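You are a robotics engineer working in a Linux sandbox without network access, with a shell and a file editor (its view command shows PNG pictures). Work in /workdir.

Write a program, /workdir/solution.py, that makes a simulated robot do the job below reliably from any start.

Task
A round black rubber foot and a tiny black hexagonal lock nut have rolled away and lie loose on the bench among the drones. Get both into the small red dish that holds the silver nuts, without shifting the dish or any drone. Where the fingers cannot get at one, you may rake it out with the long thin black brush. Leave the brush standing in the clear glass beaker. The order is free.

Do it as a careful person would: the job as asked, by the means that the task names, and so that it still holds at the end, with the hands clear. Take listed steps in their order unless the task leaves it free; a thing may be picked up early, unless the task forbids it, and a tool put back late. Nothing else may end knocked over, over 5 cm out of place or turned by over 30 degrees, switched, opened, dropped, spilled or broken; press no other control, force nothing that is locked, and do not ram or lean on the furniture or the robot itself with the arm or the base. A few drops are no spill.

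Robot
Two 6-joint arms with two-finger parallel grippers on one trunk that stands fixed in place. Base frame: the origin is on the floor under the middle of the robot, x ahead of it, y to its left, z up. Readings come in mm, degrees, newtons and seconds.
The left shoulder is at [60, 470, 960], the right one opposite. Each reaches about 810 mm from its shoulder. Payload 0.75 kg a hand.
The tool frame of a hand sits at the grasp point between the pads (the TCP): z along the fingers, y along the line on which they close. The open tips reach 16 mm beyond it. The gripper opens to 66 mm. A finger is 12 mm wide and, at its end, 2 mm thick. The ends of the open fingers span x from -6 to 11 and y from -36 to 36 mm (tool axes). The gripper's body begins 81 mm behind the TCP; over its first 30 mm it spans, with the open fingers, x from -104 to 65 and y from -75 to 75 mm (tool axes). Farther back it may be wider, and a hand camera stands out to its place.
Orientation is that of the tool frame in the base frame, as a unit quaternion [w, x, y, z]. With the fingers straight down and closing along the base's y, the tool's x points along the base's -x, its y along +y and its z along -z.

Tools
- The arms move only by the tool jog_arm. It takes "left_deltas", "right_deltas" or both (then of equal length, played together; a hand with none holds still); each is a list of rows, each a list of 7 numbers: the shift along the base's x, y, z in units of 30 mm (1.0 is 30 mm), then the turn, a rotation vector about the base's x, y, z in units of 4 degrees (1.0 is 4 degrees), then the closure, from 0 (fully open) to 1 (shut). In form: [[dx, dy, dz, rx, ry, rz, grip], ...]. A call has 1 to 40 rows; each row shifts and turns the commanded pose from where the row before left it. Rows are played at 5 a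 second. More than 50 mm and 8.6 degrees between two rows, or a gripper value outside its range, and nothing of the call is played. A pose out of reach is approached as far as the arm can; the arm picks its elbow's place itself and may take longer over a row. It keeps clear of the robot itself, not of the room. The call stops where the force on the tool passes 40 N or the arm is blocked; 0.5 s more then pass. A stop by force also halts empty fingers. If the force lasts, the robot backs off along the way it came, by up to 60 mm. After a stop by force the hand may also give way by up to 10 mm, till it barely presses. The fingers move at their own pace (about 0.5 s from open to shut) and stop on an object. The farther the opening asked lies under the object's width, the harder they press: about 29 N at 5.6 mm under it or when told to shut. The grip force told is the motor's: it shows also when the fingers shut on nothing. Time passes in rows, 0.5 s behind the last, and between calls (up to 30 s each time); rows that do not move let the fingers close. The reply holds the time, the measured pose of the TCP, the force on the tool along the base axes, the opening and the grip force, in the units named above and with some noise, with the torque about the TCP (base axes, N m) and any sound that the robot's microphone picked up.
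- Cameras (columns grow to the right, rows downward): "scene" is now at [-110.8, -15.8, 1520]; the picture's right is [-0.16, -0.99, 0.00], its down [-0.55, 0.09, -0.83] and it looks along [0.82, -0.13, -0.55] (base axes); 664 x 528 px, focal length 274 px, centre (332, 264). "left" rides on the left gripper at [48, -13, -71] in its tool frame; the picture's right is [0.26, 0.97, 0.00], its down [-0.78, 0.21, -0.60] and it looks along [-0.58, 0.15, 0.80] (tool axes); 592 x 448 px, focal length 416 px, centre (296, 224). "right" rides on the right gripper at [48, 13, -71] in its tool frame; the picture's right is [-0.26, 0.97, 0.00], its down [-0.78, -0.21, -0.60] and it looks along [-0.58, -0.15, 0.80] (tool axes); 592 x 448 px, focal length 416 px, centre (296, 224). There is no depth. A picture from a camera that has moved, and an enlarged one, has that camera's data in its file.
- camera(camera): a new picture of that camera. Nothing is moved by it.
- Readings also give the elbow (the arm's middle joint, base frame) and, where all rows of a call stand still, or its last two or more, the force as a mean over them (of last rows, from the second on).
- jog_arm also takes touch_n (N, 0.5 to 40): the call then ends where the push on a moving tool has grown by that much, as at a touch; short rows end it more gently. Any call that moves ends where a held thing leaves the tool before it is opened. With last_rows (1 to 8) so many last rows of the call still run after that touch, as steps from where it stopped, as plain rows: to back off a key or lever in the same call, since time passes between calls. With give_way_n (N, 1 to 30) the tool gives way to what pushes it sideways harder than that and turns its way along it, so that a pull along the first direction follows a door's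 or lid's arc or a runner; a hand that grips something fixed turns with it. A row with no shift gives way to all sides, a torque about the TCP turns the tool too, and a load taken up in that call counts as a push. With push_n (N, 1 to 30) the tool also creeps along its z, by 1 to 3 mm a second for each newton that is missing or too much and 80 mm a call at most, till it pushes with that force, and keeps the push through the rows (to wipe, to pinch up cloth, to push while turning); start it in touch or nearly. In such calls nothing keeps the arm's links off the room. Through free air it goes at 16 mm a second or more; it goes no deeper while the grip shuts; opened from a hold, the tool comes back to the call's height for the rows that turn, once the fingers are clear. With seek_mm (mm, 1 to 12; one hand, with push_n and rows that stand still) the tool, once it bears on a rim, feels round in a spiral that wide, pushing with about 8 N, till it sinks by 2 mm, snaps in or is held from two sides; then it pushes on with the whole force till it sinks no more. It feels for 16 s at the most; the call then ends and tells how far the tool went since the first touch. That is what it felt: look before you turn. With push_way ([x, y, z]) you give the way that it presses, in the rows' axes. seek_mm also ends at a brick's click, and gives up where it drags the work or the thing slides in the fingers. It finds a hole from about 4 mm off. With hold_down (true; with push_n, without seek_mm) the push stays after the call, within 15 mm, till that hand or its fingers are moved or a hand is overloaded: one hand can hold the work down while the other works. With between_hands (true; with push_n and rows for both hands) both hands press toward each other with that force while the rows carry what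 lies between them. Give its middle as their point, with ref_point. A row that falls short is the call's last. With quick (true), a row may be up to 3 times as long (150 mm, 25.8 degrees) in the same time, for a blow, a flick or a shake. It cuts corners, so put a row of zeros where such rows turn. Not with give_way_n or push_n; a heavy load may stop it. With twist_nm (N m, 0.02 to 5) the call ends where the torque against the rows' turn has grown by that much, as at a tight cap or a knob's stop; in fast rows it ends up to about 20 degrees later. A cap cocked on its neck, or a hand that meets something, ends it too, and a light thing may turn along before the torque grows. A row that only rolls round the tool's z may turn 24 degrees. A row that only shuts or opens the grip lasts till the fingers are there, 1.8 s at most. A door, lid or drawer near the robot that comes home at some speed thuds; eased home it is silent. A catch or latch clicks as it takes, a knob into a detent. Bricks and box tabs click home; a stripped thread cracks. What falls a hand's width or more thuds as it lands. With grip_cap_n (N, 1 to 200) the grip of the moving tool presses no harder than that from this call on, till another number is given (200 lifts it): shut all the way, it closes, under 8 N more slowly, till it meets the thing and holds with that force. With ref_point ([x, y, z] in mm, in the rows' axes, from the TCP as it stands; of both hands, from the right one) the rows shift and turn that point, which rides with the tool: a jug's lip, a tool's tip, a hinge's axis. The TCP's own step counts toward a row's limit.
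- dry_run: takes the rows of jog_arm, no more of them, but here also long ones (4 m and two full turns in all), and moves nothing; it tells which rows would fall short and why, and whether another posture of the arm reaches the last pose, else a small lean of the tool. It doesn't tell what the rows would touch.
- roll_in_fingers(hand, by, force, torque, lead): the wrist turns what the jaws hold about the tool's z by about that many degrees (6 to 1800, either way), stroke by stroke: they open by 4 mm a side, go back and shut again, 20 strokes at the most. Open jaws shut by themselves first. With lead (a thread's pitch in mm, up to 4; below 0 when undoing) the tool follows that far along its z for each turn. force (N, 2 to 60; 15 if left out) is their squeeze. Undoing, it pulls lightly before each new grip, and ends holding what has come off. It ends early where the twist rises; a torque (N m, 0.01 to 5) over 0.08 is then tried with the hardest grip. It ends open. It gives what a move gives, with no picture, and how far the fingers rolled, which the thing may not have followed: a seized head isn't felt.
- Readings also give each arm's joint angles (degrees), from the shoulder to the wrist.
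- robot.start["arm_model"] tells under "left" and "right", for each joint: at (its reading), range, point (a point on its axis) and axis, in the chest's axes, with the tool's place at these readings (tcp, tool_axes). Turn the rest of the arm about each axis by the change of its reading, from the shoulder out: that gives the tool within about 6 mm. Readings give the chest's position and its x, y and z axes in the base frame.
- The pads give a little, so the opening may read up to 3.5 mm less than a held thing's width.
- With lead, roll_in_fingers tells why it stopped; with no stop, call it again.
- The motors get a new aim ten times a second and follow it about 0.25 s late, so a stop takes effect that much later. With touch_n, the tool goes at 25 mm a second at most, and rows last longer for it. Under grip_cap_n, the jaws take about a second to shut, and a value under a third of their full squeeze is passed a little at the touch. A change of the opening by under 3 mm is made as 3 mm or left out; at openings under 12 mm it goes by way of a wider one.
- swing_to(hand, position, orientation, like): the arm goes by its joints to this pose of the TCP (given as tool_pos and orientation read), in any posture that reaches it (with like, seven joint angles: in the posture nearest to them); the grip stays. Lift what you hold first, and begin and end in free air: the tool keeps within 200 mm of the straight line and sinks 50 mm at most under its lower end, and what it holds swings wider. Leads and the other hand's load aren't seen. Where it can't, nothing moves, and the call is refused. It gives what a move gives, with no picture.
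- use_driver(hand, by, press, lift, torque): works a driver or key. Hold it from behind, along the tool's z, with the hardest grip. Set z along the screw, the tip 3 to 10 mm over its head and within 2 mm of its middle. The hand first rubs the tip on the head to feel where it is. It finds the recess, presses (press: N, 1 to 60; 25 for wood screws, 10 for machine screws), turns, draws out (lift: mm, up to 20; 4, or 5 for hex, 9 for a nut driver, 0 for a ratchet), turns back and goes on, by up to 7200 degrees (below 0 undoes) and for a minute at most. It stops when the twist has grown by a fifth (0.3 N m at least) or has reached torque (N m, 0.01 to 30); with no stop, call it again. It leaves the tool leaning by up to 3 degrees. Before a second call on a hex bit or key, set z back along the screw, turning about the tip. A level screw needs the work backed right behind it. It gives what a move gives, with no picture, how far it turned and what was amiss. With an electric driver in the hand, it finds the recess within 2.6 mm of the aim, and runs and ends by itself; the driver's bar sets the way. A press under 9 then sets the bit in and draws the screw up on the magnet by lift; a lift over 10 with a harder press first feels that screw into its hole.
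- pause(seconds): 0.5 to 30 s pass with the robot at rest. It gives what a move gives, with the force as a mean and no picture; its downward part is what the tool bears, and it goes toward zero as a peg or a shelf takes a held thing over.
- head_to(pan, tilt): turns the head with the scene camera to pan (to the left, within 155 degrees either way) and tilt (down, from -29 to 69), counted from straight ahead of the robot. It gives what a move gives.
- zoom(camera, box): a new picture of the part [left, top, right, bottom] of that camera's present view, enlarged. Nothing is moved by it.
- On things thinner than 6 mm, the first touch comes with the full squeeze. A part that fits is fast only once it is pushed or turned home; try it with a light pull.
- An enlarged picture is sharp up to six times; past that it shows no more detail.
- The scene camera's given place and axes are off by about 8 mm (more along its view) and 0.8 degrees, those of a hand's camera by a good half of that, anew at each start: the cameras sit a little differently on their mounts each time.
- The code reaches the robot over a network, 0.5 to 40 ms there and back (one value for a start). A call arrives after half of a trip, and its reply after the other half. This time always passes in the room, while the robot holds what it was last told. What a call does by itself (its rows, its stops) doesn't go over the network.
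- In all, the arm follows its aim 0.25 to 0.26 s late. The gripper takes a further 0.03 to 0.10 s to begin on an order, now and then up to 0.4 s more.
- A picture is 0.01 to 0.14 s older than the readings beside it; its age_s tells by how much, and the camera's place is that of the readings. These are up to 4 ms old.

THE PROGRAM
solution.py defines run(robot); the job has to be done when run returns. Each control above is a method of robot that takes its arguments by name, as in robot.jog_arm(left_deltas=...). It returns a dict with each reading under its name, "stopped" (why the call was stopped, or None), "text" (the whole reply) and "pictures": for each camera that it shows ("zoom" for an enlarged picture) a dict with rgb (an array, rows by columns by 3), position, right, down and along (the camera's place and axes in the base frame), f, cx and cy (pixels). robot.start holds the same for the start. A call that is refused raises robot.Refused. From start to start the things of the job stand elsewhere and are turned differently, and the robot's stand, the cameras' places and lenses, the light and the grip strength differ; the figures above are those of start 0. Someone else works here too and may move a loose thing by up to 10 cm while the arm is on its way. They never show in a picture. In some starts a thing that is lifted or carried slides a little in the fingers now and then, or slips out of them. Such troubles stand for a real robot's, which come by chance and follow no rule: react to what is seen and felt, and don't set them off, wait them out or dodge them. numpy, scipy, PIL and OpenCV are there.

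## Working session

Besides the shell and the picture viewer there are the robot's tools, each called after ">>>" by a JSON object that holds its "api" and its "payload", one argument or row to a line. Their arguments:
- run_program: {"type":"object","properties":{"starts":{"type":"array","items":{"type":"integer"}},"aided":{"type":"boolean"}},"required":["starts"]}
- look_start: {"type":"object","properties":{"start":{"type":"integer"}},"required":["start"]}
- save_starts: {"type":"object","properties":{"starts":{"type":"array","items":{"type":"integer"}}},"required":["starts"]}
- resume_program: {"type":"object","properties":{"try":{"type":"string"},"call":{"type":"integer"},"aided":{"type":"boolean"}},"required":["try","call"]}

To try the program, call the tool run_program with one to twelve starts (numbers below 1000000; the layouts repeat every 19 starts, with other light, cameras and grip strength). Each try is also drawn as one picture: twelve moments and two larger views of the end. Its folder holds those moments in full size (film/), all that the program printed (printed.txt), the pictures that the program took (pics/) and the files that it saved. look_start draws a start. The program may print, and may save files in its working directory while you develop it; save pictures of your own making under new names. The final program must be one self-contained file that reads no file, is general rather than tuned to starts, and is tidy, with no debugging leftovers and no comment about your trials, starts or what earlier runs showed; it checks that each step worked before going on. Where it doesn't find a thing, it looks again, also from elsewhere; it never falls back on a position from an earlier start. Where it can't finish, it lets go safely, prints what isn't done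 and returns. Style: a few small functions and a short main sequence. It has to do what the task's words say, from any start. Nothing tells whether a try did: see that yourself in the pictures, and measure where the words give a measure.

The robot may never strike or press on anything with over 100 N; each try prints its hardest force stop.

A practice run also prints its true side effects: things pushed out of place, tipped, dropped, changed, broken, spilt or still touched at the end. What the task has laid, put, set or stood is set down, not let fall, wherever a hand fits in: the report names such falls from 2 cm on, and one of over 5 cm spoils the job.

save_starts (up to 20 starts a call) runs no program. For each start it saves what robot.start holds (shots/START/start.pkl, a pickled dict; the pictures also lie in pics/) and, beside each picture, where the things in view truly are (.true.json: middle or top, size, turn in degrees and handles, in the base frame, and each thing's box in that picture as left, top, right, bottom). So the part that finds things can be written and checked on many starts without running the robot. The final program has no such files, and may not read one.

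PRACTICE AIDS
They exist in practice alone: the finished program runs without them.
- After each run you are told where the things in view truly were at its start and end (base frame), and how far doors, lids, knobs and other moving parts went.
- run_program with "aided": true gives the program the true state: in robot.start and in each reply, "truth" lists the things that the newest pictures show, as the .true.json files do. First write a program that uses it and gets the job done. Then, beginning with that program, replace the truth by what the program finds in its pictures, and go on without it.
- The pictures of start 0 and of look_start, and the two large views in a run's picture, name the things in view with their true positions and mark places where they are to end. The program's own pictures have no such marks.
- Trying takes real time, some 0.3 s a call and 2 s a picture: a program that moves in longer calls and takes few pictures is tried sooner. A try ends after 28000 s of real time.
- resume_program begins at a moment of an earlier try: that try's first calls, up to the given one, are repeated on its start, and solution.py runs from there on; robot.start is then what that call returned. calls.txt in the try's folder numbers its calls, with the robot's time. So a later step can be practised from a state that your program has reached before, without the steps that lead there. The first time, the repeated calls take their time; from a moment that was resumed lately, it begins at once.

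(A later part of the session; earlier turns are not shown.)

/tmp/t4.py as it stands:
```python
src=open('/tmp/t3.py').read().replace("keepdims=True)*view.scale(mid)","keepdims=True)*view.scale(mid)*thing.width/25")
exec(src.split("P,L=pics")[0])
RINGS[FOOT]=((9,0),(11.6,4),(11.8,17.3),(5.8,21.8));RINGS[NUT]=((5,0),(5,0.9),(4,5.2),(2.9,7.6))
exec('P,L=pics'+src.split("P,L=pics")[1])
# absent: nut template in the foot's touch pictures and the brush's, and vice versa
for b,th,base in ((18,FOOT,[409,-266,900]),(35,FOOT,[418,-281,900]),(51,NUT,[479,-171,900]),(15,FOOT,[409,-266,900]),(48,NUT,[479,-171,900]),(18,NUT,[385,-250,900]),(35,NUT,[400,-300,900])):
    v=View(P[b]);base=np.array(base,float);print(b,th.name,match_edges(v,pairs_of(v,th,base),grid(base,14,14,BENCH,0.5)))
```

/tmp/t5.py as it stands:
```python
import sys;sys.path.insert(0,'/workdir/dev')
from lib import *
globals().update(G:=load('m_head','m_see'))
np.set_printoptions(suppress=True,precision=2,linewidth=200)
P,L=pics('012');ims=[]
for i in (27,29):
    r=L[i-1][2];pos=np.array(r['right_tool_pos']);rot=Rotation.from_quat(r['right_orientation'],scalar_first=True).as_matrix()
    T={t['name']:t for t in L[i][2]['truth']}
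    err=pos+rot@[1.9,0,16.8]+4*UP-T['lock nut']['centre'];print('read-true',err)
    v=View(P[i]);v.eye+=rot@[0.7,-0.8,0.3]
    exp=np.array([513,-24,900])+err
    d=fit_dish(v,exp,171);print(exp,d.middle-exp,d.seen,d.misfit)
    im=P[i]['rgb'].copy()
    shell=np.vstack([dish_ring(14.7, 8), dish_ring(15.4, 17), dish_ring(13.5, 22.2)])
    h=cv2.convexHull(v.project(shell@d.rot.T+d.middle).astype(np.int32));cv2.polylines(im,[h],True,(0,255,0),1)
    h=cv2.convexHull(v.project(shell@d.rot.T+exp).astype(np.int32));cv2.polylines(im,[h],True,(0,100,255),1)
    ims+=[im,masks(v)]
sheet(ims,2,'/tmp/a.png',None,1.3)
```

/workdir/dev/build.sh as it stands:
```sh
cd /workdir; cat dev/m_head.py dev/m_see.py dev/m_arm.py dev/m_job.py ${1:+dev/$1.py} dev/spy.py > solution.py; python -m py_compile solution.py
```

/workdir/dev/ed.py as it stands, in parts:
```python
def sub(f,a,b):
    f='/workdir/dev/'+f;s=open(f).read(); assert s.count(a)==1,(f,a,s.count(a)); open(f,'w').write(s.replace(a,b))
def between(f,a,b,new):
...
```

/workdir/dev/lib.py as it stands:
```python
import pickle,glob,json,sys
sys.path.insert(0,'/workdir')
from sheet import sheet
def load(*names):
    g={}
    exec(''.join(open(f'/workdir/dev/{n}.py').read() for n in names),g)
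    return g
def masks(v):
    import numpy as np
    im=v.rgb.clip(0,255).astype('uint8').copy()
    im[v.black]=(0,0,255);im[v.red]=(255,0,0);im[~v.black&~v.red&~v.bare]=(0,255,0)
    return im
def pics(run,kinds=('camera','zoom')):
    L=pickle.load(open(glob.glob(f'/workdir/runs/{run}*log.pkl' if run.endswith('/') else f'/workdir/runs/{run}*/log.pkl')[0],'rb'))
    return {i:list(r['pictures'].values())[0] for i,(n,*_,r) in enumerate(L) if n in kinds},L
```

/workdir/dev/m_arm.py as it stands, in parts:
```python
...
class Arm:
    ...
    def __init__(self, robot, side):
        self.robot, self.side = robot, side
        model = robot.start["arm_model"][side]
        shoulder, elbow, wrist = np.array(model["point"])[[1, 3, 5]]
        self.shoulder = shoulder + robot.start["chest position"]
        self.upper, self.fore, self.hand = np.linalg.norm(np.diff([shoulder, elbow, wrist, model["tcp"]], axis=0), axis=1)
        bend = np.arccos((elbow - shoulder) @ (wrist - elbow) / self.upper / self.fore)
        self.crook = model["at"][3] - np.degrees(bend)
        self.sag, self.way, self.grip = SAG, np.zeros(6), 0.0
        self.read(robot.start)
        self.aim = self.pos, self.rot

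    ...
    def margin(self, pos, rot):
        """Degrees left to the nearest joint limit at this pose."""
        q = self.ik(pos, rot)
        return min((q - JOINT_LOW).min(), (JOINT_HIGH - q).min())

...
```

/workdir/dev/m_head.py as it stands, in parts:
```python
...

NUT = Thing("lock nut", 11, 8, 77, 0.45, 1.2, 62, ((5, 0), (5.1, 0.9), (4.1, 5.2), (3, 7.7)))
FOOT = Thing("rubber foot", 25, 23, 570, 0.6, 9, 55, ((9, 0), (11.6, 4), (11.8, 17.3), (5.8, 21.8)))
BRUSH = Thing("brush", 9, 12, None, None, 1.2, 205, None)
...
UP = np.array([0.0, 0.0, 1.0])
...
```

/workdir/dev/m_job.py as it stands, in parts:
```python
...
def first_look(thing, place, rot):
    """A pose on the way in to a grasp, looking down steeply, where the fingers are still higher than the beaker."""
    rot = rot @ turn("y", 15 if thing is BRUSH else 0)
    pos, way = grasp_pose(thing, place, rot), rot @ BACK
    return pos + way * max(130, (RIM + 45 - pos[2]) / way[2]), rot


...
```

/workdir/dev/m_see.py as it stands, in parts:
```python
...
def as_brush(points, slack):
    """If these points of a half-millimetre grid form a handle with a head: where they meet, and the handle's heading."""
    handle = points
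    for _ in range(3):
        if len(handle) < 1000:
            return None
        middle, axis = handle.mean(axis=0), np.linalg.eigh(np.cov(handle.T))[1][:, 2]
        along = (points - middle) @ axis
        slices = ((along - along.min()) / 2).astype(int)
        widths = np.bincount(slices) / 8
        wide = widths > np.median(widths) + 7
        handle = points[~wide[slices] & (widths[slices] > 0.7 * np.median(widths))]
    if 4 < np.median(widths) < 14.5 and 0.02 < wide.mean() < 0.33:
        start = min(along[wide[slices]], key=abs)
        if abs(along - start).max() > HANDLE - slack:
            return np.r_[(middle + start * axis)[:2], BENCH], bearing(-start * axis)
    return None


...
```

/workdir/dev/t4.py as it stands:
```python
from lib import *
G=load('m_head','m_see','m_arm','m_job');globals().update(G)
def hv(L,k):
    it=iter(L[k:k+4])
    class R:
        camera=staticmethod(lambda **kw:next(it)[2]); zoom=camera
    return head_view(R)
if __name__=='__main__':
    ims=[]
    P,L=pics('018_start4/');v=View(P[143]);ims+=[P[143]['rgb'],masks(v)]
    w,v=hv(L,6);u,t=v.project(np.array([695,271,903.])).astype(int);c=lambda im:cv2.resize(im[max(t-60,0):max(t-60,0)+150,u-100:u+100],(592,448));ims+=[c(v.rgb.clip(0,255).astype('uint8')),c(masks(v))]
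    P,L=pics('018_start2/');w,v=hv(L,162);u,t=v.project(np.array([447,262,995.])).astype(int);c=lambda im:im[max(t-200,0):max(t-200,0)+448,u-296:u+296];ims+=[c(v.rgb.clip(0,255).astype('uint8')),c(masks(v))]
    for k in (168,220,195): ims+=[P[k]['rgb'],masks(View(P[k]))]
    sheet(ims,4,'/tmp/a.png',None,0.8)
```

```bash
        count = int(max(np.linalg.norm(pos - self.pos) / step, np.degrees(np.linalg.norm(spin)) / 5)) + 1
        path = [self.ik(self.pos + (pos - self.pos) * part, Rotation.from_rotvec(spin * part).as_matrix() @ self.rot)
                for part in np.arange(1, count + 1) / count]
        self.follow(path, free)

    def nudge(self, up):
        self.aim = self.aim[0] + up * UP, self.aim[1]
        self.play([[0, 0, float(up) / 30, 0, 0, 0, self.grip], [0] * 6 + [self.grip]])

    def lower_to(self, pos, rot):
        """Settle over pos and come straight down, so that the joints' friction holds no surprise at the end."""
        for _ in range(4):
            self.line(pos + 12 * UP, rot, 10)
            if np.linalg.norm((pos - self.pos)[:2]) < 1.5:
                break
        self.line(pos + 5 * UP, rot, 3, free=False)
        for _ in range(2):
            if self.pos[2] > pos[2] + 0.5:
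                self.nudge(max(pos[2] - self.pos[2], -6))

    def touch_down(self):
        """Sink in short steps till something holds the tool up, then ease off."""
        for height in self.pos[2] - np.arange(2, 37, 2):
            self.nudge(-2)
            if self.pos[2] > height + 2.5:
                return self.nudge(self.pos[2] - height)
        raise Trouble("nothing was felt below the tool")

    def open_to(self, width, **options):
        self.grip = 1 - float(width) / FULL_OPEN
        self.play([[0] * 6 + [self.grip]] * 2, **options)

    def park(self):
        """Lift the hand out of the head camera's view; the closing swing sets the motors' aim to a known pose."""
        pos, rot = self.shoulder + [200, -0.08 * self.shoulder[1], 270], tool_rot(0, 15)
        self.travel(pos, rot)
        quat = Rotation.from_matrix(rot).as_quat(scalar_first=True)
        self.read(self.robot.swing_to(hand=self.side, position=pos.tolist(), orientation=quat.tolist()))
        self.aim, self.sag, self.parked = (pos, rot), SAG, True


class Hand(Arm):
    """An arm with its camera and what it holds."""

    def __init__(self, robot, side):
        super().__init__(robot, side)
        told = (robot.start["pictures"][side]["position"] - self.pos) @ self.rot
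        self.mounts = told + np.array([grid([0, 0], 18, 18, z, 0.5) for z in range(-15, 16, 3)]) @ turn("y", 30)
        self.evidence = np.zeros(self.mounts.shape[:3])
        self.load = None

    def look(self):
        """A picture, its camera moved to where the fingertips in all pictures so far show that it truly sits."""
        view = View(self.robot.camera(camera=self.side)["pictures"][self.side])
        if self.load is None:
            tips = finger_edges(self.opening) @ self.rot.T
            self.evidence += [edge_scores(view, tips, view.eye - layer @ self.rot.T) for layer in self.mounts]
        view.eye = self.pos + self.rot @ self.mounts.reshape(-1, 3)[self.evidence.argmax()]
        return view

    def look_down_at(self, place):
        """A picture from well above the place, with the fingers left out."""
        rot = tool_rot(bearing(place - self.shoulder), 0)
        self.travel(self.within_reach(place + rot @ [75, 0, -260], rot), rot)
        view = self.look()
        corners = finger_edges(self.opening)[1].reshape(2, -1, 3)[:, [0, 14, 27]]
        (left, right), (width, height) = view.project(self.pos + corners @ self.rot.T), view.size
        free = np.vstack([[0, 0], [0, left[0, 1] + 30], left, [left[2, 0], height],
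                          [right[2, 0] + 60, height], right[::-1], [width, right[0, 1] - 10], [width, 0]])
        return view.keep(view.filled(free))

    def tip_height(self):
        return self.pos[2] + (finger_points(self.opening) @ self.rot[2]).min()

    def holds(self, thing):
        return 0.55 * thing.width < self.opening < 1.15 * thing.width + 3

    def check_hold(self):
        if not self.holds(self.load.thing):
            raise Trouble(f"the {self.load.thing.name} slipped")

    def let_go(self, wider):
        self.load = None
        self.open_to(min(self.opening + wider, FULL_OPEN))

    def put_back(self):
        """Set what is held down where it was taken."""
        thing, pos, rot, _ = self.load
        self.line(np.r_[self.pos[:2], max(self.pos[2], pos[2] + thing.lift)], self.rot)
        self.travel(pos + thing.lift * UP, rot)
        self.line(pos + 10 * UP, rot)
        self.touch_down()

    def withdraw(self):
        """Put back whatever is still held and park with open fingers. Tells whether the hand got there."""
        for _ in range(TRIES):
            try:
                if self.load and self.holds(self.load.thing):
                    self.put_back()
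                if self.grip == 1:
                    self.let_go(12)
                if not self.parked:
                    above = np.r_[self.pos[:2] - 30 * self.rot[:2, 2], max(self.pos[2], RIM + 70)]
                    self.line(self.within_reach(above, self.rot), self.rot, 25)
                    self.grip = 0.0
                    self.park()
                return True
            except (Trouble, self.robot.Refused) as trouble:
                print("Trouble:", trouble)
        self.let_go(12)
        return False
E
cat > m_job.py <<'E'


# ---------------------------------------------------------------- planning


class Bench:
    """What the cameras have shown of the bench."""

    def __init__(self, robot):
        self.robot, self.placed, self.misses = robot, set(), []
        robot.head_to(pan=0, tilt=47)
        self.survey()

    def survey(self):
        """Look anew with the head camera; both hands are parked."""
        self.whole, self.view = head_view(self.robot)
        self.beaker, self.dish, self.contents, self.sights = None, None, [], {thing: [] for thing in THINGS}
        self.add("scene", self.whole, self.view)
        if self.beaker is not None and brush_stands(self.view, self.beaker):
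            self.placed.add(BRUSH)

    def add(self, camera, whole, view):
        """Take from this view what is not yet known; whole is the camera's picture that the view shows a part of."""
        if self.beaker is None:
            self.beaker = find_beaker(view, [500, 150], 230, 400)
        if (dish := find_dish(view)) and dish.seen > 240:
            contents = dish_contents(close_up(self.robot, camera, whole, dish.middle, 150), dish)
            self.placed |= {thing for thing, _ in contents}
            if self.dish is None:
                self.dish, self.contents = dish._replace(middle=view.slid(dish.middle, BENCH)), contents
        for thing in THINGS:
            self.sights[thing] += [sight for sight in find(view, thing)
                                   if all(np.linalg.norm(sight.place - miss) > 8 for miss in self.misses)]

    def shows(self, thing):
        """Whether the thing is at its goal, or both it and its goal are in sight."""
        goal = self.beaker if thing is BRUSH else self.dish
        return thing in self.placed or bool(self.sights[thing]) and goal is not None

    def search(self, hands, thing):
        """Look from above with the hands' cameras till the thing and its goal are known."""
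        for hand in hands:
            places = np.array([[420, 60, BENCH], [420, 290, BENCH], [570, 300, BENCH], [570, 130, BENCH]])
            for place in ([self.dish.middle] if self.dish else []) + list(places * [1, np.sign(hand.shoulder[1]), 1]):
                view = hand.look_down_at(place)
                self.add(hand.side, view, view)
                if self.shows(thing):
                    return hand.park()
            hand.park()
        self.misses = []
        raise Trouble(f"the {thing.name} or its goal is nowhere in sight")

    def obstacles(self, view, place):
        """Points that may belong to something other than the thing at this place."""
        labels = cv2.connectedComponents(np.uint8(view.shown & ~view.bare))[1]
        clutter = (labels > 0) & ~np.isin(labels, view.sample(labels, circle(2.5) + place + 4 * UP))
        points = []
        if dish := find_dish(view):
            wall, middle = dish_wall() @ dish.rot.T, view.slid(dish.middle, BENCH)
            clutter &= distance_to(view.filled(view.hull(wall + dish.middle))) > 8 * view.scale(middle)
            if np.linalg.norm(place - middle) > 30:
                points.append(wall + middle)
        for up in range(8, 90, 8):
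            if up <= 16:                                    # higher than that, a thing needs something under it
                places = grid(place, 180, 180, BENCH, 3).reshape(-1, 3)
            places = places[view.sample(clutter, places + up * UP)]
            points.append(places + up * UP)
        if self.beaker is not None:
            top = 80 if BRUSH in self.placed else 1
            points += [circle(BEAKER_RADIUS + 3) + self.beaker + up * UP for up in range(-90, top, 6)]
        return KDTree(np.vstack(points))


def grasp_pose(thing, place, rot):
    """Where the TCP belongs so that the ends of the pads lie on the thing."""
    pos = place - rot @ [2.5, 0, 12 if thing is FOOT else 14]
    if thing is BRUSH:
        pos += NECK * turn("z", heading_of(rot))[:, 0]
    return np.r_[pos[:2], place[2] + thing.hover - (finger_points(thing.width + GAP) @ rot[2]).min()]


def first_look(thing, place, rot):
    """A pose on the way in to a grasp, looking down steeply, where the fingers are still higher than the beaker."""
    rot = rot @ turn("y", 15 if thing is BRUSH else 0)
    pos, way = grasp_pose(thing, place, rot), rot @ BACK
    return pos + way * max(130, (RIM + 45 - pos[2]) / way[2]), rot


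def upright(rot, heading):
    """The turn of a hand that took the lying brush at rot, once the brush's end points down."""
    return turn("ZY", [heading + 180, 90]) @ turn("z", -heading_of(rot)) @ rot


def crowding(obstacles, pos, rot, opening):
    """The room that the hand would lack on its way in to this pose; the last millimetres count threefold."""
    points = hand_points(opening) @ rot.T + pos
    way = [points + back * rot @ BACK for back in (0, 15, 30, 45, 70, 100)]
    room = obstacles.query(way, distance_upper_bound=20)[0].min()
    return max(0, 20 - room) + 2 * max(0, 6 - room)


def cheapest(plans, complaint):
    """Of plans that each begin with their cost, the best one."""
    if not plans:
        raise Trouble(complaint)
    return min(plans, key=lambda plan: plan[0])[1:]


def plan_lump(hands, bench, thing, sight):
    """The hand and turn that take the nut or the foot with the most room and, tilted about alike, reach the dish."""
    place, obstacles, plans = sight.place, bench.obstacles(sight.view, sight.place), []
    for hand, tilt in product(hands, range(0, 46, 5)):
        over_dish = tool_rot(bearing(bench.dish.middle - hand.shoulder), min(tilt + (10 if thing is NUT else 0), 45))
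        if hand.margin(bench.dish.middle + 30 * UP, over_dish) < 5:
            continue
        for swing in range(-90, 91, 10):
            rot = tool_rot(bearing(place - hand.shoulder) + swing, tilt)
            pos = grasp_pose(thing, place, rot)
            if min(hand.margin(pos, rot), hand.margin(*first_look(thing, place, rot))) > 4:
                plans.append((crowding(obstacles, pos, rot, thing.width + GAP) + abs(swing) / 20 + tilt / 3, hand, rot))
    return cheapest(plans, f"no hand reaches both the {thing.name} and the dish")


def free_spots(bench, thing):
    """The roomiest spots in the dish's frame, and the room there; the nut leaves the best one to the foot."""
    spots = grid([0, 0], 26, 20, 0).reshape(-1, 3)
    room = (DISH_CORE + 8.5 - abs(spots))[:, :2].min(axis=1)
    for other, spot in bench.contents:
        room = np.minimum(room, np.linalg.norm(spots - spot, axis=1) - other.width / 2)
    if thing is NUT and FOOT not in bench.placed:
        room = np.minimum(room, np.linalg.norm(spots - spots[room.argmax()], axis=1) - FOOT.width / 2 - 1)
    best = np.argsort(-room)[:1 if thing is FOOT else 150]
    return spots[best], room[best] - thing.width / 2


def plan_spot(hand, bench, shift):
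    """The spot in the dish's frame and the turn of the hand that keep clear of what lies in and around the dish."""
    (thing, _, picked, base), dish, plans = hand.load, bench.dish, []
    spots, room = free_spots(bench, thing)
    inside = KDTree(np.vstack([dish_wall()] + [circle(other.width / 2 - 1, 18) + spot + up * UP for other, spot
                                               in bench.contents for up in range(4, other.height + 3, 3)]))
    around = bench.obstacles(bench.view, dish.middle)
    for more, swing in product(range(0, 21, 5), range(-60, 61, 5)):
        rot = tool_rot(bearing(dish.middle - hand.shoulder) + swing, np.degrees(np.arccos(-picked[2, 2])) + more)
        fingers = (finger_points(hand.opening + 6) - base) @ rot.T @ dish.rot
        clear = inside.query(spots[:, None] + 2 * UP + fingers, distance_upper_bound=9)[0].min(axis=1)
        score = np.minimum(clear, 8) + np.minimum(room, 6)
        pos = dish.middle + dish.rot @ spots[score.argmax()] - rot @ base
        if hand.margin(pos + shift + 30 * UP, rot) > 3:
            cost = crowding(around, pos, rot, hand.opening) / 2 + abs(swing) / 30 + more * thing.width / 60
            plans.append((cost - score.max(), spots[score.argmax()], rot))
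    return cheapest(plans, "the dish is out of reach")


def plan_brush(hands, bench, sight):
    """The hand and turn that take the brush next to its head, and the heading at which it goes into the beaker."""
    place, obstacles, plans = sight.place, bench.obstacles(sight.view, sight.place), []
    for hand, tilt, lean in product(hands, (20, 25, 30, 35), (0, -8, 8, -16, 16)):
        rot = turn("ZXY", [sight.heading, lean, 180 - tilt])
        pos = grasp_pose(BRUSH, place, rot)
        if min(hand.margin(*pose) for pose in ((pos, rot), (pos + BRUSH.lift * UP, rot), first_look(BRUSH, place, rot))) < 3:
            continue
        cost = crowding(obstacles, pos, rot, BRUSH.width + GAP) + abs(tilt - 30) / 5 + abs(lean) / 3
        for swing in range(-80, 81, 10):
            inward = bearing(bench.beaker - hand.shoulder) + swing
            if min(hand.margin(bench.beaker + up * UP, upright(rot, inward)) for up in (10, 130)) > 5:
                hides = max(0, 50 - abs(inward - bearing(bench.beaker - bench.view.eye)))
                plans.append((cost + abs(swing) / 20 + hides / 5, hand, rot, inward))
    return cheapest(plans, "no hand reaches both the brush and the beaker")


# ---------------------------------------------------------------- the steps


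def track(view, thing, place, within):
    """Follow the nut or the foot by its edges, which also show in the hand's shadow."""
    place, score = match_lump(view, thing, place, within)
    if score < 0.35:
        raise Trouble(f"the {thing.name} is no longer before the fingers")
    return place


def locate(view, thing, place, rot, within):
    """The thing's place in a picture of the hand's camera, and the hand's turn, which is set along the brush."""
    for sight in find(view, thing, slack=45):
        if np.linalg.norm(sight.place - place) < within:
            if thing is BRUSH:
                return sight.place, turn("z", sight.heading - heading_of(rot)) @ rot
            return track(view, thing, sight.place, 8), rot
    raise Missing(f"the {thing.name} is not where it was seen")


def close_in(hand, thing, place, rot):
    """Come down round the thing by sight till the fingers feel the bench. Gives its place and the hand's turn."""
    pos, steep = first_look(thing, place, rot)
    hand.travel(np.r_[pos[:2], max(pos[2], RIM + 100)], steep)
    hand.line(pos, steep, 25)
    place, rot = locate(hand.look(), thing, place, rot, 60)
    hand.grip = 1 - (thing.width + GAP) / FULL_OPEN
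    hand.line(grasp_pose(thing, place, rot) + 45 * rot @ BACK, rot)
    view = hand.look()
    place, rot = locate(view, thing, place, rot, 25) if thing is BRUSH else (track(view, thing, place, 16), rot)
    hand.lower_to(grasp_pose(thing, place, rot) + (8 - thing.hover) * UP, rot)
    hand.touch_down()
    if abs(hand.tip_height() - BENCH) > 16:
        raise Trouble("the fingers met something other than the bench")
    return view.slid(place, hand.tip_height()), rot


def centre(hand, thing, place, rot):
    """Set the open fingers evenly round the thing, just off the bench. Gives its place."""
    for moves in range(TRIES + 1):
        place = place if thing is BRUSH else track(hand.look(), thing, place, 11)
        pos = grasp_pose(thing, place, rot)
        if moves == TRIES or moves and np.linalg.norm(pos - hand.pos) < 1 + thing.width / 10:
            return place
        hand.line(hand.pos + 8 * UP, rot, 4, free=False)
        hand.lower_to(pos, rot)


def pick(hand, thing, place, rot):
    """Grip the thing, gently at first, and lift it. Gives how far from the given place the arm found it."""
    found, rot = close_in(hand, thing, place, rot)
    found = centre(hand, thing, found, rot)
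    hand.open_to(0, grip_cap_n=6)
    hand.open_to(0, grip_cap_n=200)
    if not hand.holds(thing):
        raise Trouble(f"the fingers missed the {thing.name}")
    hand.load = Load(thing, hand.pos, hand.rot, (found - hand.pos) @ hand.rot * [1, 0, 1])
    hand.line(hand.pos + thing.lift * UP, rot)
    hand.check_hold()
    return found - place


def sight_dish(hand, pos, rot, middle, yaw, within):
    """The dish's middle as the hand's camera shows it from pos or, failing that, from beside pos."""
    for aside in 0, 25, -25:
        hand.line(pos + aside * rot[:, 1], rot, 20)
        hand.check_hold()
        dish = fit_dish(hand.look(), middle, yaw)
        if dish.seen > 100 and np.linalg.norm(dish.middle - middle) < within:
            held = hand.pos + hand.rot @ hand.load.base
            return held + (dish.middle - held) @ dish.rot @ turn("z", -yaw)     # a turned dish means a turned hand
    raise Trouble("the dish is not where it was seen")


def put_in_dish(hand, bench, shift):
    """Carry the held thing to a free spot, aim by the dish's outline and set it down."""
    spot, rot = plan_spot(hand, bench, shift)
    middle, yaw = bench.dish.middle + shift, bearing(bench.dish.rot[:, 0])
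    offset = turn("z", yaw) @ spot + 5 * UP - rot @ hand.load.base
    for back, within in (90, 45), (50, 15):
        middle = sight_dish(hand, middle + offset + rot @ [30, 0, -back], rot, middle, yaw, within)
    hand.line(middle + offset + 27 * UP, rot, 12)
    hand.check_hold()
    hand.lower_to(middle + offset, rot)
    hand.let_go(5 + hand.load.thing.width / 8)
    hand.line(hand.pos + 40 * UP, rot, 8)


def aim_brush(hand, bench, tip, rot, shift):
    """Steer the brush's end (tip, in the tool frame) over the beaker. Gives the rim's middle as the arm reckons it."""
    beaker = bench.beaker
    hand.travel(beaker + shift + 35 * UP - rot @ tip, rot)
    for _ in range(TRIES + 2):
        hand.line(beaker + shift + 25 * UP - rot @ tip, rot)
        hand.check_hold()
        end, view = hand.pos + hand.rot @ tip, close_up(hand.robot, "scene", bench.whole, beaker, 190)
        beaker, seen = find_beaker(view, beaker, 120, 120), brush_end(view, bench.view, end - shift)
        if beaker is None or seen is None:
            break
        shift = end - seen
        if np.linalg.norm((beaker - seen)[:2]) < 8:
            return beaker + shift
    raise Trouble("the brush cannot be aimed at the beaker")


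def put_in_beaker(hand, bench, inward, shift):
    """Turn the brush upright, lower it to the beaker's floor and lean it toward the rim before letting go."""
    _, _, picked, base = hand.load
    tip = base + (HANDLE * turn("z", heading_of(picked))[:, 0] + 6 * UP) @ picked * [1, 0, 1]
    rot = upright(picked, inward)
    floor = aim_brush(hand, bench, tip, rot, shift) - (RIM - BENCH - 3) * UP
    hand.line(floor + 14 * UP - rot @ tip, rot, 10)
    hand.touch_down()
    rot = turn("ZYZ", [inward, 12, -inward]) @ rot
    hand.line(hand.pos + hand.rot @ tip - rot @ tip, rot, 4, free=False)
    hand.let_go(16)
    hand.line(hand.pos - 60 * rot[:, 2], rot, 10)


def bring(hands, bench, thing):
    """One go at bringing the thing to its goal."""
    if not bench.shows(thing):
        bench.search(hands if thing is BRUSH else hands[::-1], thing)
    if thing in bench.placed:
        return
    sight = bench.sights[thing][0]
    try:
        if thing is BRUSH:
            hand, rot, inward = plan_brush(hands, bench, sight)
            put_in_beaker(hand, bench, inward, pick(hand, thing, sight.place, rot))
        else:
            hand, rot = plan_lump(hands, bench, thing, sight)
            put_in_dish(hand, bench, pick(hand, thing, sight.place, rot))
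    except Missing:
        bench.misses.append(sight.place)
        raise


def run(robot):
    hands = [Hand(robot, side) for side in ("left", "right")]
    for hand in hands:
        hand.park()
    bench = Bench(robot)
    for _, thing, _ in product(range(ROUNDS), THINGS, range(TRIES)):
        if thing in bench.placed:
            continue
        try:
            bring(hands, bench, thing)
        except (Trouble, robot.Refused) as trouble:
            print("Trouble:", trouble)
        if not all([hand.withdraw() for hand in hands]):
            break
        bench.survey()
    undone = [thing.name for thing in THINGS if thing not in bench.placed]
    print("Not done: " + ", ".join(undone) if undone else "All done.")
E
cat > spy.py <<'E'

# ---------------- development only ----------------
import pickle as _pickle, time as _time, traceback as _tb
class Spy:
    def __init__(s, robot):
        s._r = robot; s.start = robot.start; s.Refused = robot.Refused; s.log = [('start', {}, robot.start)]; s.truth = {}; s._t(robot.start); s.last=robot.start
    def _t(s, r):
        for t in r.get('truth') or []:
            s.truth[t['name']] = t
    def __getattr__(s, name):
        f = getattr(s._r, name)
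        def call(**kw):
            r = f(**kw); s._t(r); s.log.append((name, kw, r))
            if 'clock' in r: s.last=r
            return r
        return call
    def dump(s): _pickle.dump(s.log, open('log.pkl', 'wb'))
def dbg(*a): print('[%d %.0f]'%(len(_spy.log)-1,_spy.last['clock']),*[str(x).replace('array','').replace('np.float64','') for x in a])
def _truth(name, found):
    t=_spy.truth.get({'brush':'flux brush'}.get(name,name))
    return t and ('true',t['centre'],t['tilt'],(found-t['centre']))
def _in_dish(name):
    t,d=_spy.truth.get(name),_spy.truth.get('nut dish')
    if t and d:
        p=(np.array(t['centre'])-d['centre'])@turn('z',d['yaw']); return 'err',min((p*s-_S['spot'] for s in (1,-1)),key=lambda e:np.linalg.norm(e[:2]))[:2],'z',t['foot_top_z'][0],'tilt',t['tilt'],'dish',d['centre'][:2]
def _end():
    t,b=_spy.truth.get('flux brush'),_spy.truth.get('lab beaker')
    return t and b and ('brush-beaker',np.array(t['centre'])-b['centre'],t['foot_top_z'],'tilt',t['tilt'],'beaker',b['centre'],b['tilt'])
_S={}
def _after(owner,name):
    def deco(note):
        f=owner[name] if isinstance(owner,dict) else getattr(owner,name)
        def g(*a,**k):
            r=f(*a,**k)
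            try: note(r,*a,**k)
            except Exception: print('spy',_tb.format_exc())
            return r
        if isinstance(owner,dict): owner[name]=g
        else: setattr(owner,name,g)
    return deco
_G=globals()
def _hr(hand,rot,place): return hand.side,'tilt',round(np.degrees(np.arccos(-rot[2,2]))),'swing',round((heading_of(rot)-bearing(place-hand.shoulder)+180)%360-180)
@_after(Bench,'add')
def _(r,b,cam,*a): dbg('bench',cam,'beaker',b.beaker,'dish',b.dish and (b.dish.middle[:2],round(b.dish.seen)),'sights',[[s.place[:2].round().tolist() for s in v] for v in b.sights.values()],'placed',[t.name[0] for t in b.placed])
@_after(_G,'dish_contents')
def _(r,*a): dbg('contents',*[t.name[0]+'(%d,%d)'%tuple(s[:2]) for t,s in r])
@_after(_G,'cheapest')
def _(r,plans,c): _S['cost']=round(min(p[0] for p in plans),1)
@_after(_G,'plan_lump')
def _(r,hands,b,t,s): dbg('plan',t.name,_S['cost'],*_hr(*r,s.place))
@_after(_G,'plan_brush')
def _(r,hands,b,s): dbg('plan brush',_S['cost'],*_hr(*r[:2],s.place),'inward',round(r[2]))
@_after(_G,'plan_spot')
def _(r,h,b,s): _S['spot']=r[0];dbg('spot',r[0],_S['cost'],*_hr(h,r[1],b.dish.middle))
@_after(_G,'match_lump')
def _(r,*a): _S['score']=round(100*r[1])
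@_after(_G,'track')
def _(r,v,t,p,w): dbg('track',r-p,_S['score'])
@_after(_G,'locate')
def _(r,v,t,p,*a): dbg('locate',t.name,r[0]-p,_truth(t.name,r[0]))
@_after(Hand,'look')
def _(r,h):
    if h.load is None: dbg('mount',h.mounts.reshape(-1,3)[h.evidence.argmax()])
@_after(Arm,'touch_down')
def _(r,h): dbg('touch',round(h.tip_height(),1),_spy.last[h.side+'_wrist_force'],_end() if h.load and h.load.thing is BRUSH else '')
@_after(_G,'centre')
def _(r,h,t,p,rot): dbg('centred',round(r[2],1),(grasp_pose(t,r,rot)-h.pos)@turn('z',heading_of(rot)))
@_after(_G,'pick')
def _(r,h,t,*a): dbg('lifted',t.name,h.opening,'base',h.load.base,'shift',r)
@_after(_G,'fit_dish')
def _(r,v,m,yaw):
    if _S.get('held'): dbg('dish',r.middle-m,'twist',Rotation.from_matrix(r.rot@turn('z',-yaw)).as_rotvec(degrees=True),'seen',round(r.seen),_truth('nut dish',r.middle))
_sd=sight_dish
def sight_dish(*a):
    _S['held']=1
    try: return _sd(*a)
    finally: _S['held']=0
_lg=Hand.let_go
def _let_go(h,w):
    t=h.load and h.load.thing
    if t: dbg('letting go',t.name,h.opening,_end() if t is BRUSH else 'spot' in _S and _in_dish(t.name));_S['thing']=t
    _lg(h,w)
Hand.let_go=_let_go
@_after(_G,'put_in_dish')
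def _(r,*a): dbg('left',_S['thing'].name,_in_dish(_S['thing'].name))
@_after(_G,'brush_end')
def _(r,v,b,e): dbg('end',r,'expected',e,_end())
@_after(_G,'put_in_beaker')
def _(r,*a): dbg('released',_end())
_run = run
def run(robot):
    np.set_printoptions(suppress=True, precision=1, linewidth=200)
    global _spy
    _spy = spy = Spy(robot)
    import sys
    out=sys.stdout; sys.stdout=open('dev.txt','w')
    try: _run(spy)
    except Exception: print(_tb.format_exc())
    finally:
        spy.dump(); sys.stdout.close(); sys.stdout=out
E
sed -i 's/Trouble|gripped|left \\(|released|done|Error/Trouble|lifted|] left|released|done|Error|spy/' brief.sh; cat brief.sh
sh build.sh; awk 'length>120{print FILENAME": "FNR": "length}' m_head.py m_see.py m_arm.py m_job.py; cat t3.py t6.py
```

```text
# usage: brief.sh N pattern  (last N runs)
cd /workdir
for d in $(ls -d runs/* | tail -$1); do echo "== $d"; grep -E "${2:-Trouble|lifted|] left|released|done|Error|spy}" $d/dev.txt | cut -c1-${3:-170}; done
m_see.py: 154: 121
m_arm.py: 14: 122
m_job.py: 161: 125
from lib import *
globals().update(load('m_head','m_see'))
def show(run,k,P):
    v=View(P[k]);d=find_dish(v)
    if not d: return
    c=dish_contents(v,d)
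    print(run,k,'sc%.1f seen %d'%(v.scale(d.middle),d.seen),*[t.name[0]+'(%d,%d)'%tuple(s[:2]) for t,s in c])
for run,ks in (('018_start1/',(10,93,245)),('018_start2/',(10,57,119)),('018_start4/',(10,59,140)),('014',(10,49,54,121,172)),('016',(84,))):
    P,L=pics(run)
    for k in ks: show(run,k,P)
from lib import *
G=load('m_head','m_see','m_arm','m_job');globals().update(G)
from t4 import hv
np.set_printoptions(suppress=True,precision=0,linewidth=200)
out=[]
G['dbg']=lambda *a:out.append('%s/%s/%s%s'%a[1:])
for run in sys.argv[1:]:
    P,L=pics(run);n=0
    for k,e in enumerate(L):
        if e[0]!='camera': continue
        side=e[1]['camera'];out.clear()
        if side=='scene':
            n+=1
            if n>1: continue
            v=hv(L,k)[1]
        else: v=View(P[k])
        list(find_brushes(v))
        if out: print(f'{side[0]}{k}',*out,end=' | ')
    print()
```

```bash
cd /workdir/dev; cat > /tmp/e.py <<'E'
import sys;sys.path.insert(0,'/workdir/dev')
from ed import *
sub('m_see.py','''"""If these points of a half-millimetre grid form a handle with a head: where they meet, and the handle's heading."""''','''"""If these points of a 0.5 mm grid form a head and a handle: where the two meet, and the handle's heading."""''')
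sub('m_arm.py','''        self.upper, self.fore, self.hand = np.linalg.norm(np.diff([shoulder, elbow, wrist, model["tcp"]], axis=0), axis=1)
        bend = np.arccos((elbow - shoulder) @ (wrist - elbow) / self.upper / self.fore)
        self.crook = model["at"][3] - np.degrees(bend)
''','''        links = np.diff([shoulder, elbow, wrist, model["tcp"]], axis=0)
        self.upper, self.fore, self.hand = np.linalg.norm(links, axis=1)
        self.crook = model["at"][3] - np.degrees(np.arccos(links[0] @ links[1] / self.upper / self.fore))
''')
sub('m_job.py','''        if min(hand.margin(*pose) for pose in ((pos, rot), (pos + BRUSH.lift * UP, rot), first_look(BRUSH, place, rot))) < 3:
''','''        poses = first_look(BRUSH, place, rot), (pos, rot), (pos + BRUSH.lift * UP, rot)
        if min(hand.margin(*pose) for pose in poses) < 3:
''')
E
python /tmp/e.py; sh build.sh; python t5.py 018_start1/ 018_start2/ 019_start4/ 019_start5/ 019_start7/ 020_start8/ 020_start9/ 020_start10/ 020_start11/ 020_start12/ | cut -c1-420; python t3.py | cut -c1-130
```

```text
018_start1/ 10 sc2.2 seen 317 s(-1,-18) s(-21,11) s(28,16) s(2,18) s(22,-16) s(-24,-14)
018_start1/ 93 sc2.2 seen 314 l(-4,-1) s(2,18) s(22,-16) s(-21,11) s(28,16) s(-1,-18) s(-24,-14)
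018_start1/ 245 sc2.2 seen 316 r(12,3) l(-6,3) s(-24,-15) s(-21,11) s(28,16) s(2,18) s(23,-17)
018_start2/ 10 sc2.3 seen 330 s(-21,10) s(-24,-15) s(28,16) s(1,17) s(-1,-18) s(21,-17)
018_start2/ 57 sc2.2 seen 329 l(-11,4) s(22,-16) s(-20,12) s(-23,-14) s(28,16) s(0,-17) s(2,17)
018_start2/ 119 sc2.3 seen 331 r(7,-4) l(-21,2) s(28,16) s(-23,-15) s(2,17) s(22,-16) s(-21,16)
018_start4/ 10 sc2.3 seen 340 s(22,-16) s(-21,11) s(-1,-18) s(28,16) s(-24,-14) s(2,18)
018_start4/ 59 sc2.3 seen 340 l(-21,1) s(22,-16) s(-1,-18) s(28,16) s(1,18) s(-24,-14) s(-20,15)
018_start4/ 140 sc2.3 seen 340 r(9,0) l(-22,0) s(28,16) s(1,18) s(-24,-15) s(-20,15) s(24,-15)
014 10 sc2.2 seen 321 s(20,-12) s(-3,-19) s(-29,-17) s(-23,15) s(0,17) s(23,13)
014 49 sc2.2 seen 320 l(27,11) s(20,-12) s(-22,15) s(-2,-19) s(-29,-17) s(0,16)
014 54 sc2.2 seen 320 l(28,12) s(-3,-19) s(20,-12) s(-22,15) s(-29,-17) s(0,17)
014 121 sc2.2 seen 320 r(-14,1) s(20,-12) s(0,17) s(-3,-19) s(23,12) s(-29,-17) s(-24,17)
014 172 sc2.2 seen 321 r(-14,2) s(20,-12) s(-3,-19) s(0,17) s(22,13) s(-29,-17)
016 84 sc2.2 seen 321 r(-13,-2) l(-18,12) s(-3,-18) s(20,-12) s(0,16) s(22,12)Traceback (most recent call last):
  File "/workdir/dev/t5.py", line 21, in <module>
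    d=np.linalg.norm((s.place-T[names[t]]['centre'])[:2]);ok=d<(75 if t is BRUSH else 35)
                              ~^^^^^^^^^^
KeyError: 'lock nut'
```

```bash
cd /workdir/dev; sed -i "s/d=np.linalg.norm((s.place-T\[names\[t\]\]\['centre'\])\[:2\])/d=np.linalg.norm((s.place-T.get(names[t],{'centre':[0,0,0]})['centre'])[:2])/" t5.py; python t5.py 018_start1/ 018_start2/ 019_start4/ 019_start5/ 019_start7/ 020_start8/ 020_start9/ 020_start10/ 020_start11/ 020_start12/ | cut -c1-520
```

```text
('brush', False, True) [0, 0, 0, 0, 0, 0, 0, 0, 0, 0, 0, 0, 0, 0, 0, 0, 0, 0, 0, 0, 0, 0, 0, 0]
('brush', True, False) [0, 0, 0, 0, 0]
('brush', True, True) [0, 0, 0, 0, 0, 0, 0, 0, 0, 0, 0, 0, 0, 0, 0, 0, 0, 0, 0, 0, 0, 0, 0, 0, 0, 0, 0, 0, 0, 0, 0, 0, 0, 0, 0, 0, 0, 0, 0, 0, 0, 0, 0, 0, 0, 0, 0, 0, 0]
('lock nut', False, True) [69, 70, 73, 76, 77, 77, 78, 78, 79, 79, 79, 79, 79, 83]
('lock nut', True, False) [70, 70, 70, 70, 71, 71, 71, 71, 71, 74, 77]
('lock nut', True, True) [70, 76, 76, 77, 77, 78, 78, 81, 82, 82, 82, 82]
('rubber foot', False, True) [94, 94, 94, 95, 95, 95, 96, 96, 96, 96, 96, 97, 97, 97, 97, 97, 97, 98, 98, 98, 98, 98, 98, 98, 99, 99, 99]
('rubber foot', True, False) [76, 76]
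('rubber foot', True, True) [91, 92, 95, 95, 95, 95, 95, 96, 96, 96, 97, 97, 97, 98, 98, 98, 98, 98, 98, 98, 98, 98, 98, 98, 99, 99, 99, 99, 99, 99, 99, 99, 99, 99, 99]
```

View /tmp/a.png

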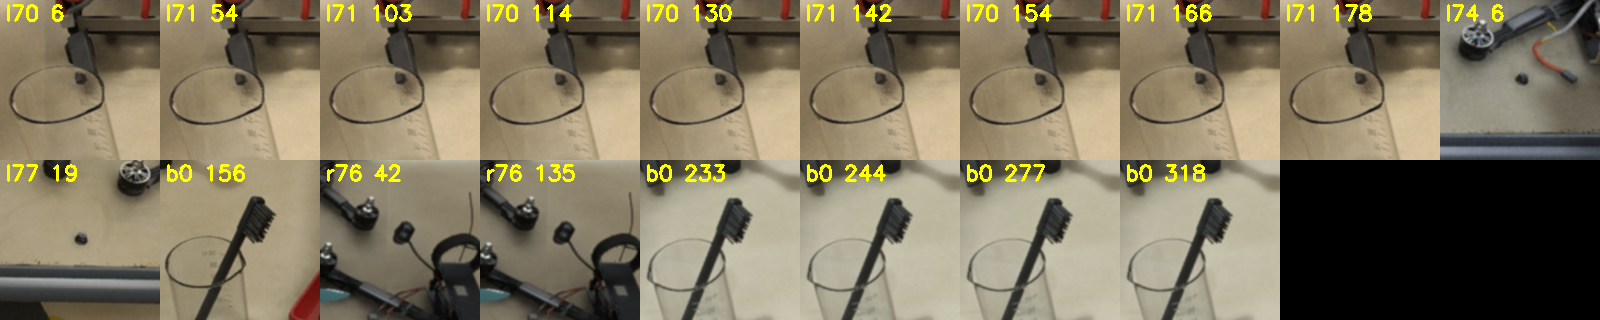

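```bash
cd /workdir/dev; sed -i 's/11, 8, 77, 0.45,/11, 8, 77, 0.5,/; s/25, 23, 570, 0.6,/25, 23, 570, 0.78,/' m_head.py; sh build.sh; grep -n "^NUT\|^FOOT" ../solution.py
```

```text
22:NUT = Thing("lock nut", 11, 8, 77, 0.5, 1.2, 62, ((5, 0), (5.1, 0.9), (4.1, 5.2), (3, 7.7)))
23:FOOT = Thing("rubber foot", 25, 23, 570, 0.78, 9, 55, ((9, 0), (11.6, 4), (11.8, 17.3), (5.8, 21.8)))
```

>>> {"api": "run_program", "payload": {
  "starts": [12,3,6],
  "aided": true
}}

```text
start 12: the program ran to its end; ended at 177 s after 145 calls; force stops 0; side effects: none; picture: runs/021_start12/film.png
truly, at the start (base frame, mm): rubber foot middle [335.0, -207.0, 911.0], turned 145.0 degrees; nut dish middle [444.0, -12.0, 911.0], turned -164.0 degrees; lock nut middle [360.0, -313.0, 904.0], turned -70.0 degrees; flux brush middle [347.0, 52.0, 906.0], turned -90.0 degrees; lab beaker middle [442.0, 179.0, 947.0], turned -58.0 degrees; propeller nut middle [391.0, -275.0, 938.0], turned -90.0 degrees; long-range drone motor middle [391.0, -275.0, 920.0], turned to 0.0 degrees (shut 0.0, open 360.0); calibration key middle [605.0, 563.0, 945.0], slid to -0.0 (shut 0.0, open 2.0); propeller middle [532.0, -241.0, 904.0], turned 157.0 degrees; pitch stick middle [653.0, 571.0, 969.0], turned to 0.0 degrees (shut 0.0, open 24.0); scout drone motor middle [695.0, 359.0, 1059.0], turned to -0.0 degrees (shut 0.0, open 360.0); long-range drone middle [485.0, -405.0, 945.0], turned -94.0 degrees; propeller nut middle [590.0, -286.0, 938.0], turned -90.0 degrees; roll gimbal middle [653.0, 571.0, 936.0], turned to -0.0 degrees (shut 0.0, open 24.0); throttle stick middle [640.0, 659.0, 966.0], turned to -24.0 degrees (shut -24.0, open 24.0); long-range drone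 motor middle [590.0, -286.0, 920.0], turned to 0.0 degrees (shut 0.0, open 360.0)
truly, at the end (base frame, mm): rubber foot middle [451.0, -6.0, 913.0], turned 151.0 degrees; nut dish middle [444.0, -12.0, 911.0], turned -164.0 degrees; lock nut middle [421.0, -15.0, 906.0], turned 92.0 degrees; flux brush middle [448.0, 154.0, 971.0], turned 109.0 degrees; lab beaker middle [442.0, 178.0, 947.0], turned -58.0 degrees; cargo drone tracking ball middle [362.0, -609.0, 1109.0], turned 178.0 degrees; cargo drone tracking ball middle [361.0, -593.0, 1076.0], turned 178.0 degrees; screw-on propeller middle [323.0, -525.0, 1000.0], turned -90.0 degrees; cargo drone motor middle [329.0, -536.0, 987.0], turned to -0.0 degrees (shut 0.0, open 360.0); propeller nut middle [362.0, -518.0, 938.0], turned -90.0 degrees; long-range drone motor middle [362.0, -518.0, 920.0], turned to 0.0 degrees (shut 0.0, open 360.0); propeller nut middle [391.0, -275.0, 938.0], turned -90.0 degrees; long-range drone motor middle [391.0, -275.0, 920.0], turned to 0.0 degrees (shut 0.0, open 360.0); screw-on propeller middle [535.0, -532.0, 1000.0], turned -90.0 degrees; long-range drone middle [485.0, -405.0, 945.0], turned -94.0 degrees; cargo drone motor middle [541.0, -543.0, 987.0], turned to -0.0 degrees (shut 0.0, open 360.0)
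truly, parts that move: long-range drone motor turns from 0 (shut) to 360 (open) degrees: 0 at the start, 0 to 0 on the way, 0 at the end; calibration key slides from 0 (shut) to 2 (open) mm: -0 at the start, -0 to -0 on the way, -0 at the end; pitch stick turns from 0 (shut) to 24 (open) degrees: 0 at the start, 0 to 0 on the way, 0 at the end; scout drone motor turns from 0 (shut) to 360 (open) degrees: -0 at the start, -0 to -0 on the way, -0 at the end; roll gimbal turns from 0 (shut) to 24 (open) degrees: -0 at the start, -0 to -0 on the way, -0 at the end; throttle stick turns from -24 (shut) to 24 (open) degrees: -24 at the start, -24 to -24 on the way, -24 at the end; long-range drone motor turns from 0 (shut) to 360 (open) degrees: 0 at the start, 0 to 0 on the way, 0 at the end; cargo drone motor turns from 0 (shut) to 360 (open) degrees: -0 at the start, -0 to -0 on the way, -0 at the end

start 3: the program ran to its end; ended at 370 s after 307 calls; force stops 0; side effects: none; picture: runs/021_start3/film.png
truly, at the start (base frame, mm): rubber foot middle [320.0, 4.0, 911.0], turned 52.0 degrees; nut dish middle [449.0, 69.0, 911.0], turned -46.0 degrees; flux brush middle [347.0, 152.0, 906.0], turned -90.0 degrees; lab beaker middle [434.0, 396.0, 947.0], turned -10.0 degrees; cargo drone tracking ball middle [362.0, -509.0, 1109.0], turned 178.0 degrees; cargo drone tracking ball middle [361.0, -493.0, 1076.0], turned 178.0 degrees; screw-on propeller middle [323.0, -425.0, 1000.0], turned -90.0 degrees; cargo drone motor middle [329.0, -436.0, 987.0], turned to -0.0 degrees (shut 0.0, open 360.0); propeller nut middle [362.0, -418.0, 938.0], turned -90.0 degrees; cargo drone middle [439.0, -578.0, 1000.0], turned 178.0 degrees; long-range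 drone motor middle [362.0, -418.0, 920.0], turned to 0.0 degrees (shut 0.0, open 360.0); screw-on propeller middle [535.0, -432.0, 1000.0], turned -90.0 degrees; screw-on propeller middle [310.0, -720.0, 1000.0], turned -90.0 degrees; cargo drone motor middle [541.0, -443.0, 987.0], turned to -0.0 degrees (shut 0.0, open 360.0); cargo drone tracking ball middle [567.0, -536.0, 1000.0], turned 178.0 degrees; spare nut middle [445.0, 96.0, 906.0], turned -30.0 degrees
truly, at the end (base frame, mm): rubber foot middle [446.0, 78.0, 913.0], turned 61.0 degrees; nut dish middle [451.0, 69.0, 911.0], turned -45.0 degrees; lock nut middle [464.0, 66.0, 906.0], turned -13.0 degrees; flux brush middle [447.0, 375.0, 971.0], turned 124.0 degrees; lab beaker middle [434.0, 396.0, 947.0], turned -10.0 degrees; cargo drone tracking ball middle [362.0, -509.0, 1109.0], turned 178.0 degrees; cargo drone tracking ball middle [361.0, -493.0, 1076.0], turned 178.0 degrees; screw-on propeller middle [323.0, -425.0, 1000.0], turned -90.0 degrees; cargo drone motor middle [329.0, -436.0, 987.0], turned to -0.0 degrees (shut 0.0, open 360.0); long-range drone motor middle [362.0, -418.0, 920.0], turned to 0.0 degrees (shut 0.0, open 360.0); cargo drone middle [439.0, -578.0, 1000.0], turned 178.0 degrees; screw-on propeller middle [535.0, -432.0, 1000.0], turned -90.0 degrees; screw-on propeller middle [310.0, -720.0, 1000.0], turned -90.0 degrees; cargo drone motor middle [541.0, -443.0, 987.0], turned to -0.0 degrees (shut 0.0, open 360.0); cargo drone motor middle [320.0, -713.0, 987.0], turned to -0.0 degrees (shut 0.0, open 360.0); cargo drone tracking ball middle [567.0, -536.0, 1000.0], turned 178.0 degrees
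truly, parts that move: cargo drone motor turns from 0 (shut) to 360 (open) degrees: -0 at the start, -0 to -0 on the way, -0 at the end; long-range drone motor turns from 0 (shut) to 360 (open) degrees: 0 at the start, 0 to 0 on the way, 0 at the end; cargo drone motor turns from 0 (shut) to 360 (open) degrees: -0 at the start, -0 to -0 on the way, -0 at the end; cargo drone motor turns from 0 (shut) to 360 (open) degrees: -0 at the start, -0 to -0 on the way, -0 at the end; long-range drone motor turns from 0 (shut) to 360 (open) degrees: 0 at the start, 0 to 0 on the way, 0 at the end; cargo drone motor turns from 0 (shut) to 360 (open) degrees: -0 at the start, -0 to -0 on the way, -0 at the end; long-range drone motor turns from 0 (shut) to 360 (open) degrees: 0 at the start, 0 to 0 on the way, 0 at the end; long-range drone motor turns from 0 (shut) to 360 (open) degrees: 0 at the start, 0 to 0 on the way, 0 at the end

start 6: the program ran to its end; ended at 321 s after 258 calls; force stops 4, the hardest at 40 N; side effects: none; picture: runs/021_start6/film.png
truly, at the start (base frame, mm): rubber foot middle [481.0, -56.0, 911.0], turned 44.0 degrees; nut dish middle [436.0, 61.0, 911.0], turned 11.0 degrees; flux brush middle [347.0, 102.0, 906.0], turned -90.0 degrees; lab beaker middle [517.0, 209.0, 947.0], turned 94.0 degrees; cargo drone tracking ball middle [362.0, -559.0, 1109.0], turned 178.0 degrees; cargo drone tracking ball middle [361.0, -543.0, 1076.0], turned 178.0 degrees; screw-on propeller middle [323.0, -475.0, 1000.0], turned -90.0 degrees; cargo drone motor middle [329.0, -486.0, 987.0], turned to -0.0 degrees (shut 0.0, open 360.0); propeller nut middle [362.0, -468.0, 938.0], turned -90.0 degrees; long-range drone motor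 middle [362.0, -468.0, 920.0], turned to 0.0 degrees (shut 0.0, open 360.0); cargo drone middle [439.0, -628.0, 1000.0], turned 178.0 degrees; screw-on propeller middle [535.0, -482.0, 1000.0], turned -90.0 degrees; cargo drone motor middle [541.0, -493.0, 987.0], turned to -0.0 degrees (shut 0.0, open 360.0); spare nut middle [411.0, 72.0, 906.0], turned 26.0 degrees; long-range drone middle [485.0, -355.0, 945.0], turned -94.0 degrees; spare nut middle [411.0, 39.0, 906.0], turned 30.0 degrees
truly, at the end (base frame, mm): rubber foot middle [425.0, 55.0, 913.0], turned 41.0 degrees; nut dish middle [436.0, 61.0, 911.0], turned 11.0 degrees; lock nut middle [447.0, 64.0, 906.0], turned -78.0 degrees; flux brush middle [515.0, 185.0, 972.0], turned 103.0 degrees; lab beaker middle [517.0, 209.0, 947.0], turned 94.0 degrees; cargo drone tracking ball middle [362.0, -559.0, 1109.0], turned 178.0 degrees; cargo drone tracking ball middle [361.0, -543.0, 1076.0], turned 178.0 degrees; screw-on propeller middle [323.0, -475.0, 1000.0], turned -90.0 degrees; cargo drone motor middle [329.0, -486.0, 987.0], turned to -0.0 degrees (shut 0.0, open 360.0); long-range drone motor middle [362.0, -468.0, 920.0], turned to 0.0 degrees (shut 0.0, open 360.0); cargo drone middle [439.0, -628.0, 1000.0], turned 178.0 degrees; screw-on propeller middle [535.0, -482.0, 1000.0], turned -90.0 degrees; cargo drone motor middle [541.0, -493.0, 987.0], turned to -0.0 degrees (shut 0.0, open 360.0); long-range drone middle [485.0, -355.0, 945.0], turned -94.0 degrees; long-range drone motor middle [391.0, -225.0, 920.0], turned to 0.0 degrees (shut 0.0, open 360.0); screw-on propeller middle [310.0, -770.0, 1000.0], turned -90.0 degrees
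truly, parts that move: cargo drone motor turns from 0 (shut) to 360 (open) degrees: -0 at the start, -0 to -0 on the way, -0 at the end; long-range drone motor turns from 0 (shut) to 360 (open) degrees: 0 at the start, 0 to 0 on the way, 0 at the end; cargo drone motor turns from 0 (shut) to 360 (open) degrees: -0 at the start, -0 to -0 on the way, -0 at the end; long-range drone motor turns from 0 (shut) to 360 (open) degrees: 0 at the start, 0 to 0 on the way, 0 at the end; long-range drone motor turns from 0 (shut) to 360 (open) degrees: 0 at the start, 0 to 0 on the way, 0 at the end; cargo drone motor turns from 0 (shut) to 360 (open) degrees: -0 at the start, -0 to -0 on the way, -0 at the end; long-range drone motor turns from 0 (shut) to 360 (open) degrees: 0 at the start, 0 to 0 on the way, 0 at the end; box clasp turns from 0 (shut) to 120 (open) degrees: 0 at the start, 0 to 0 on the way, 0 at the end
```

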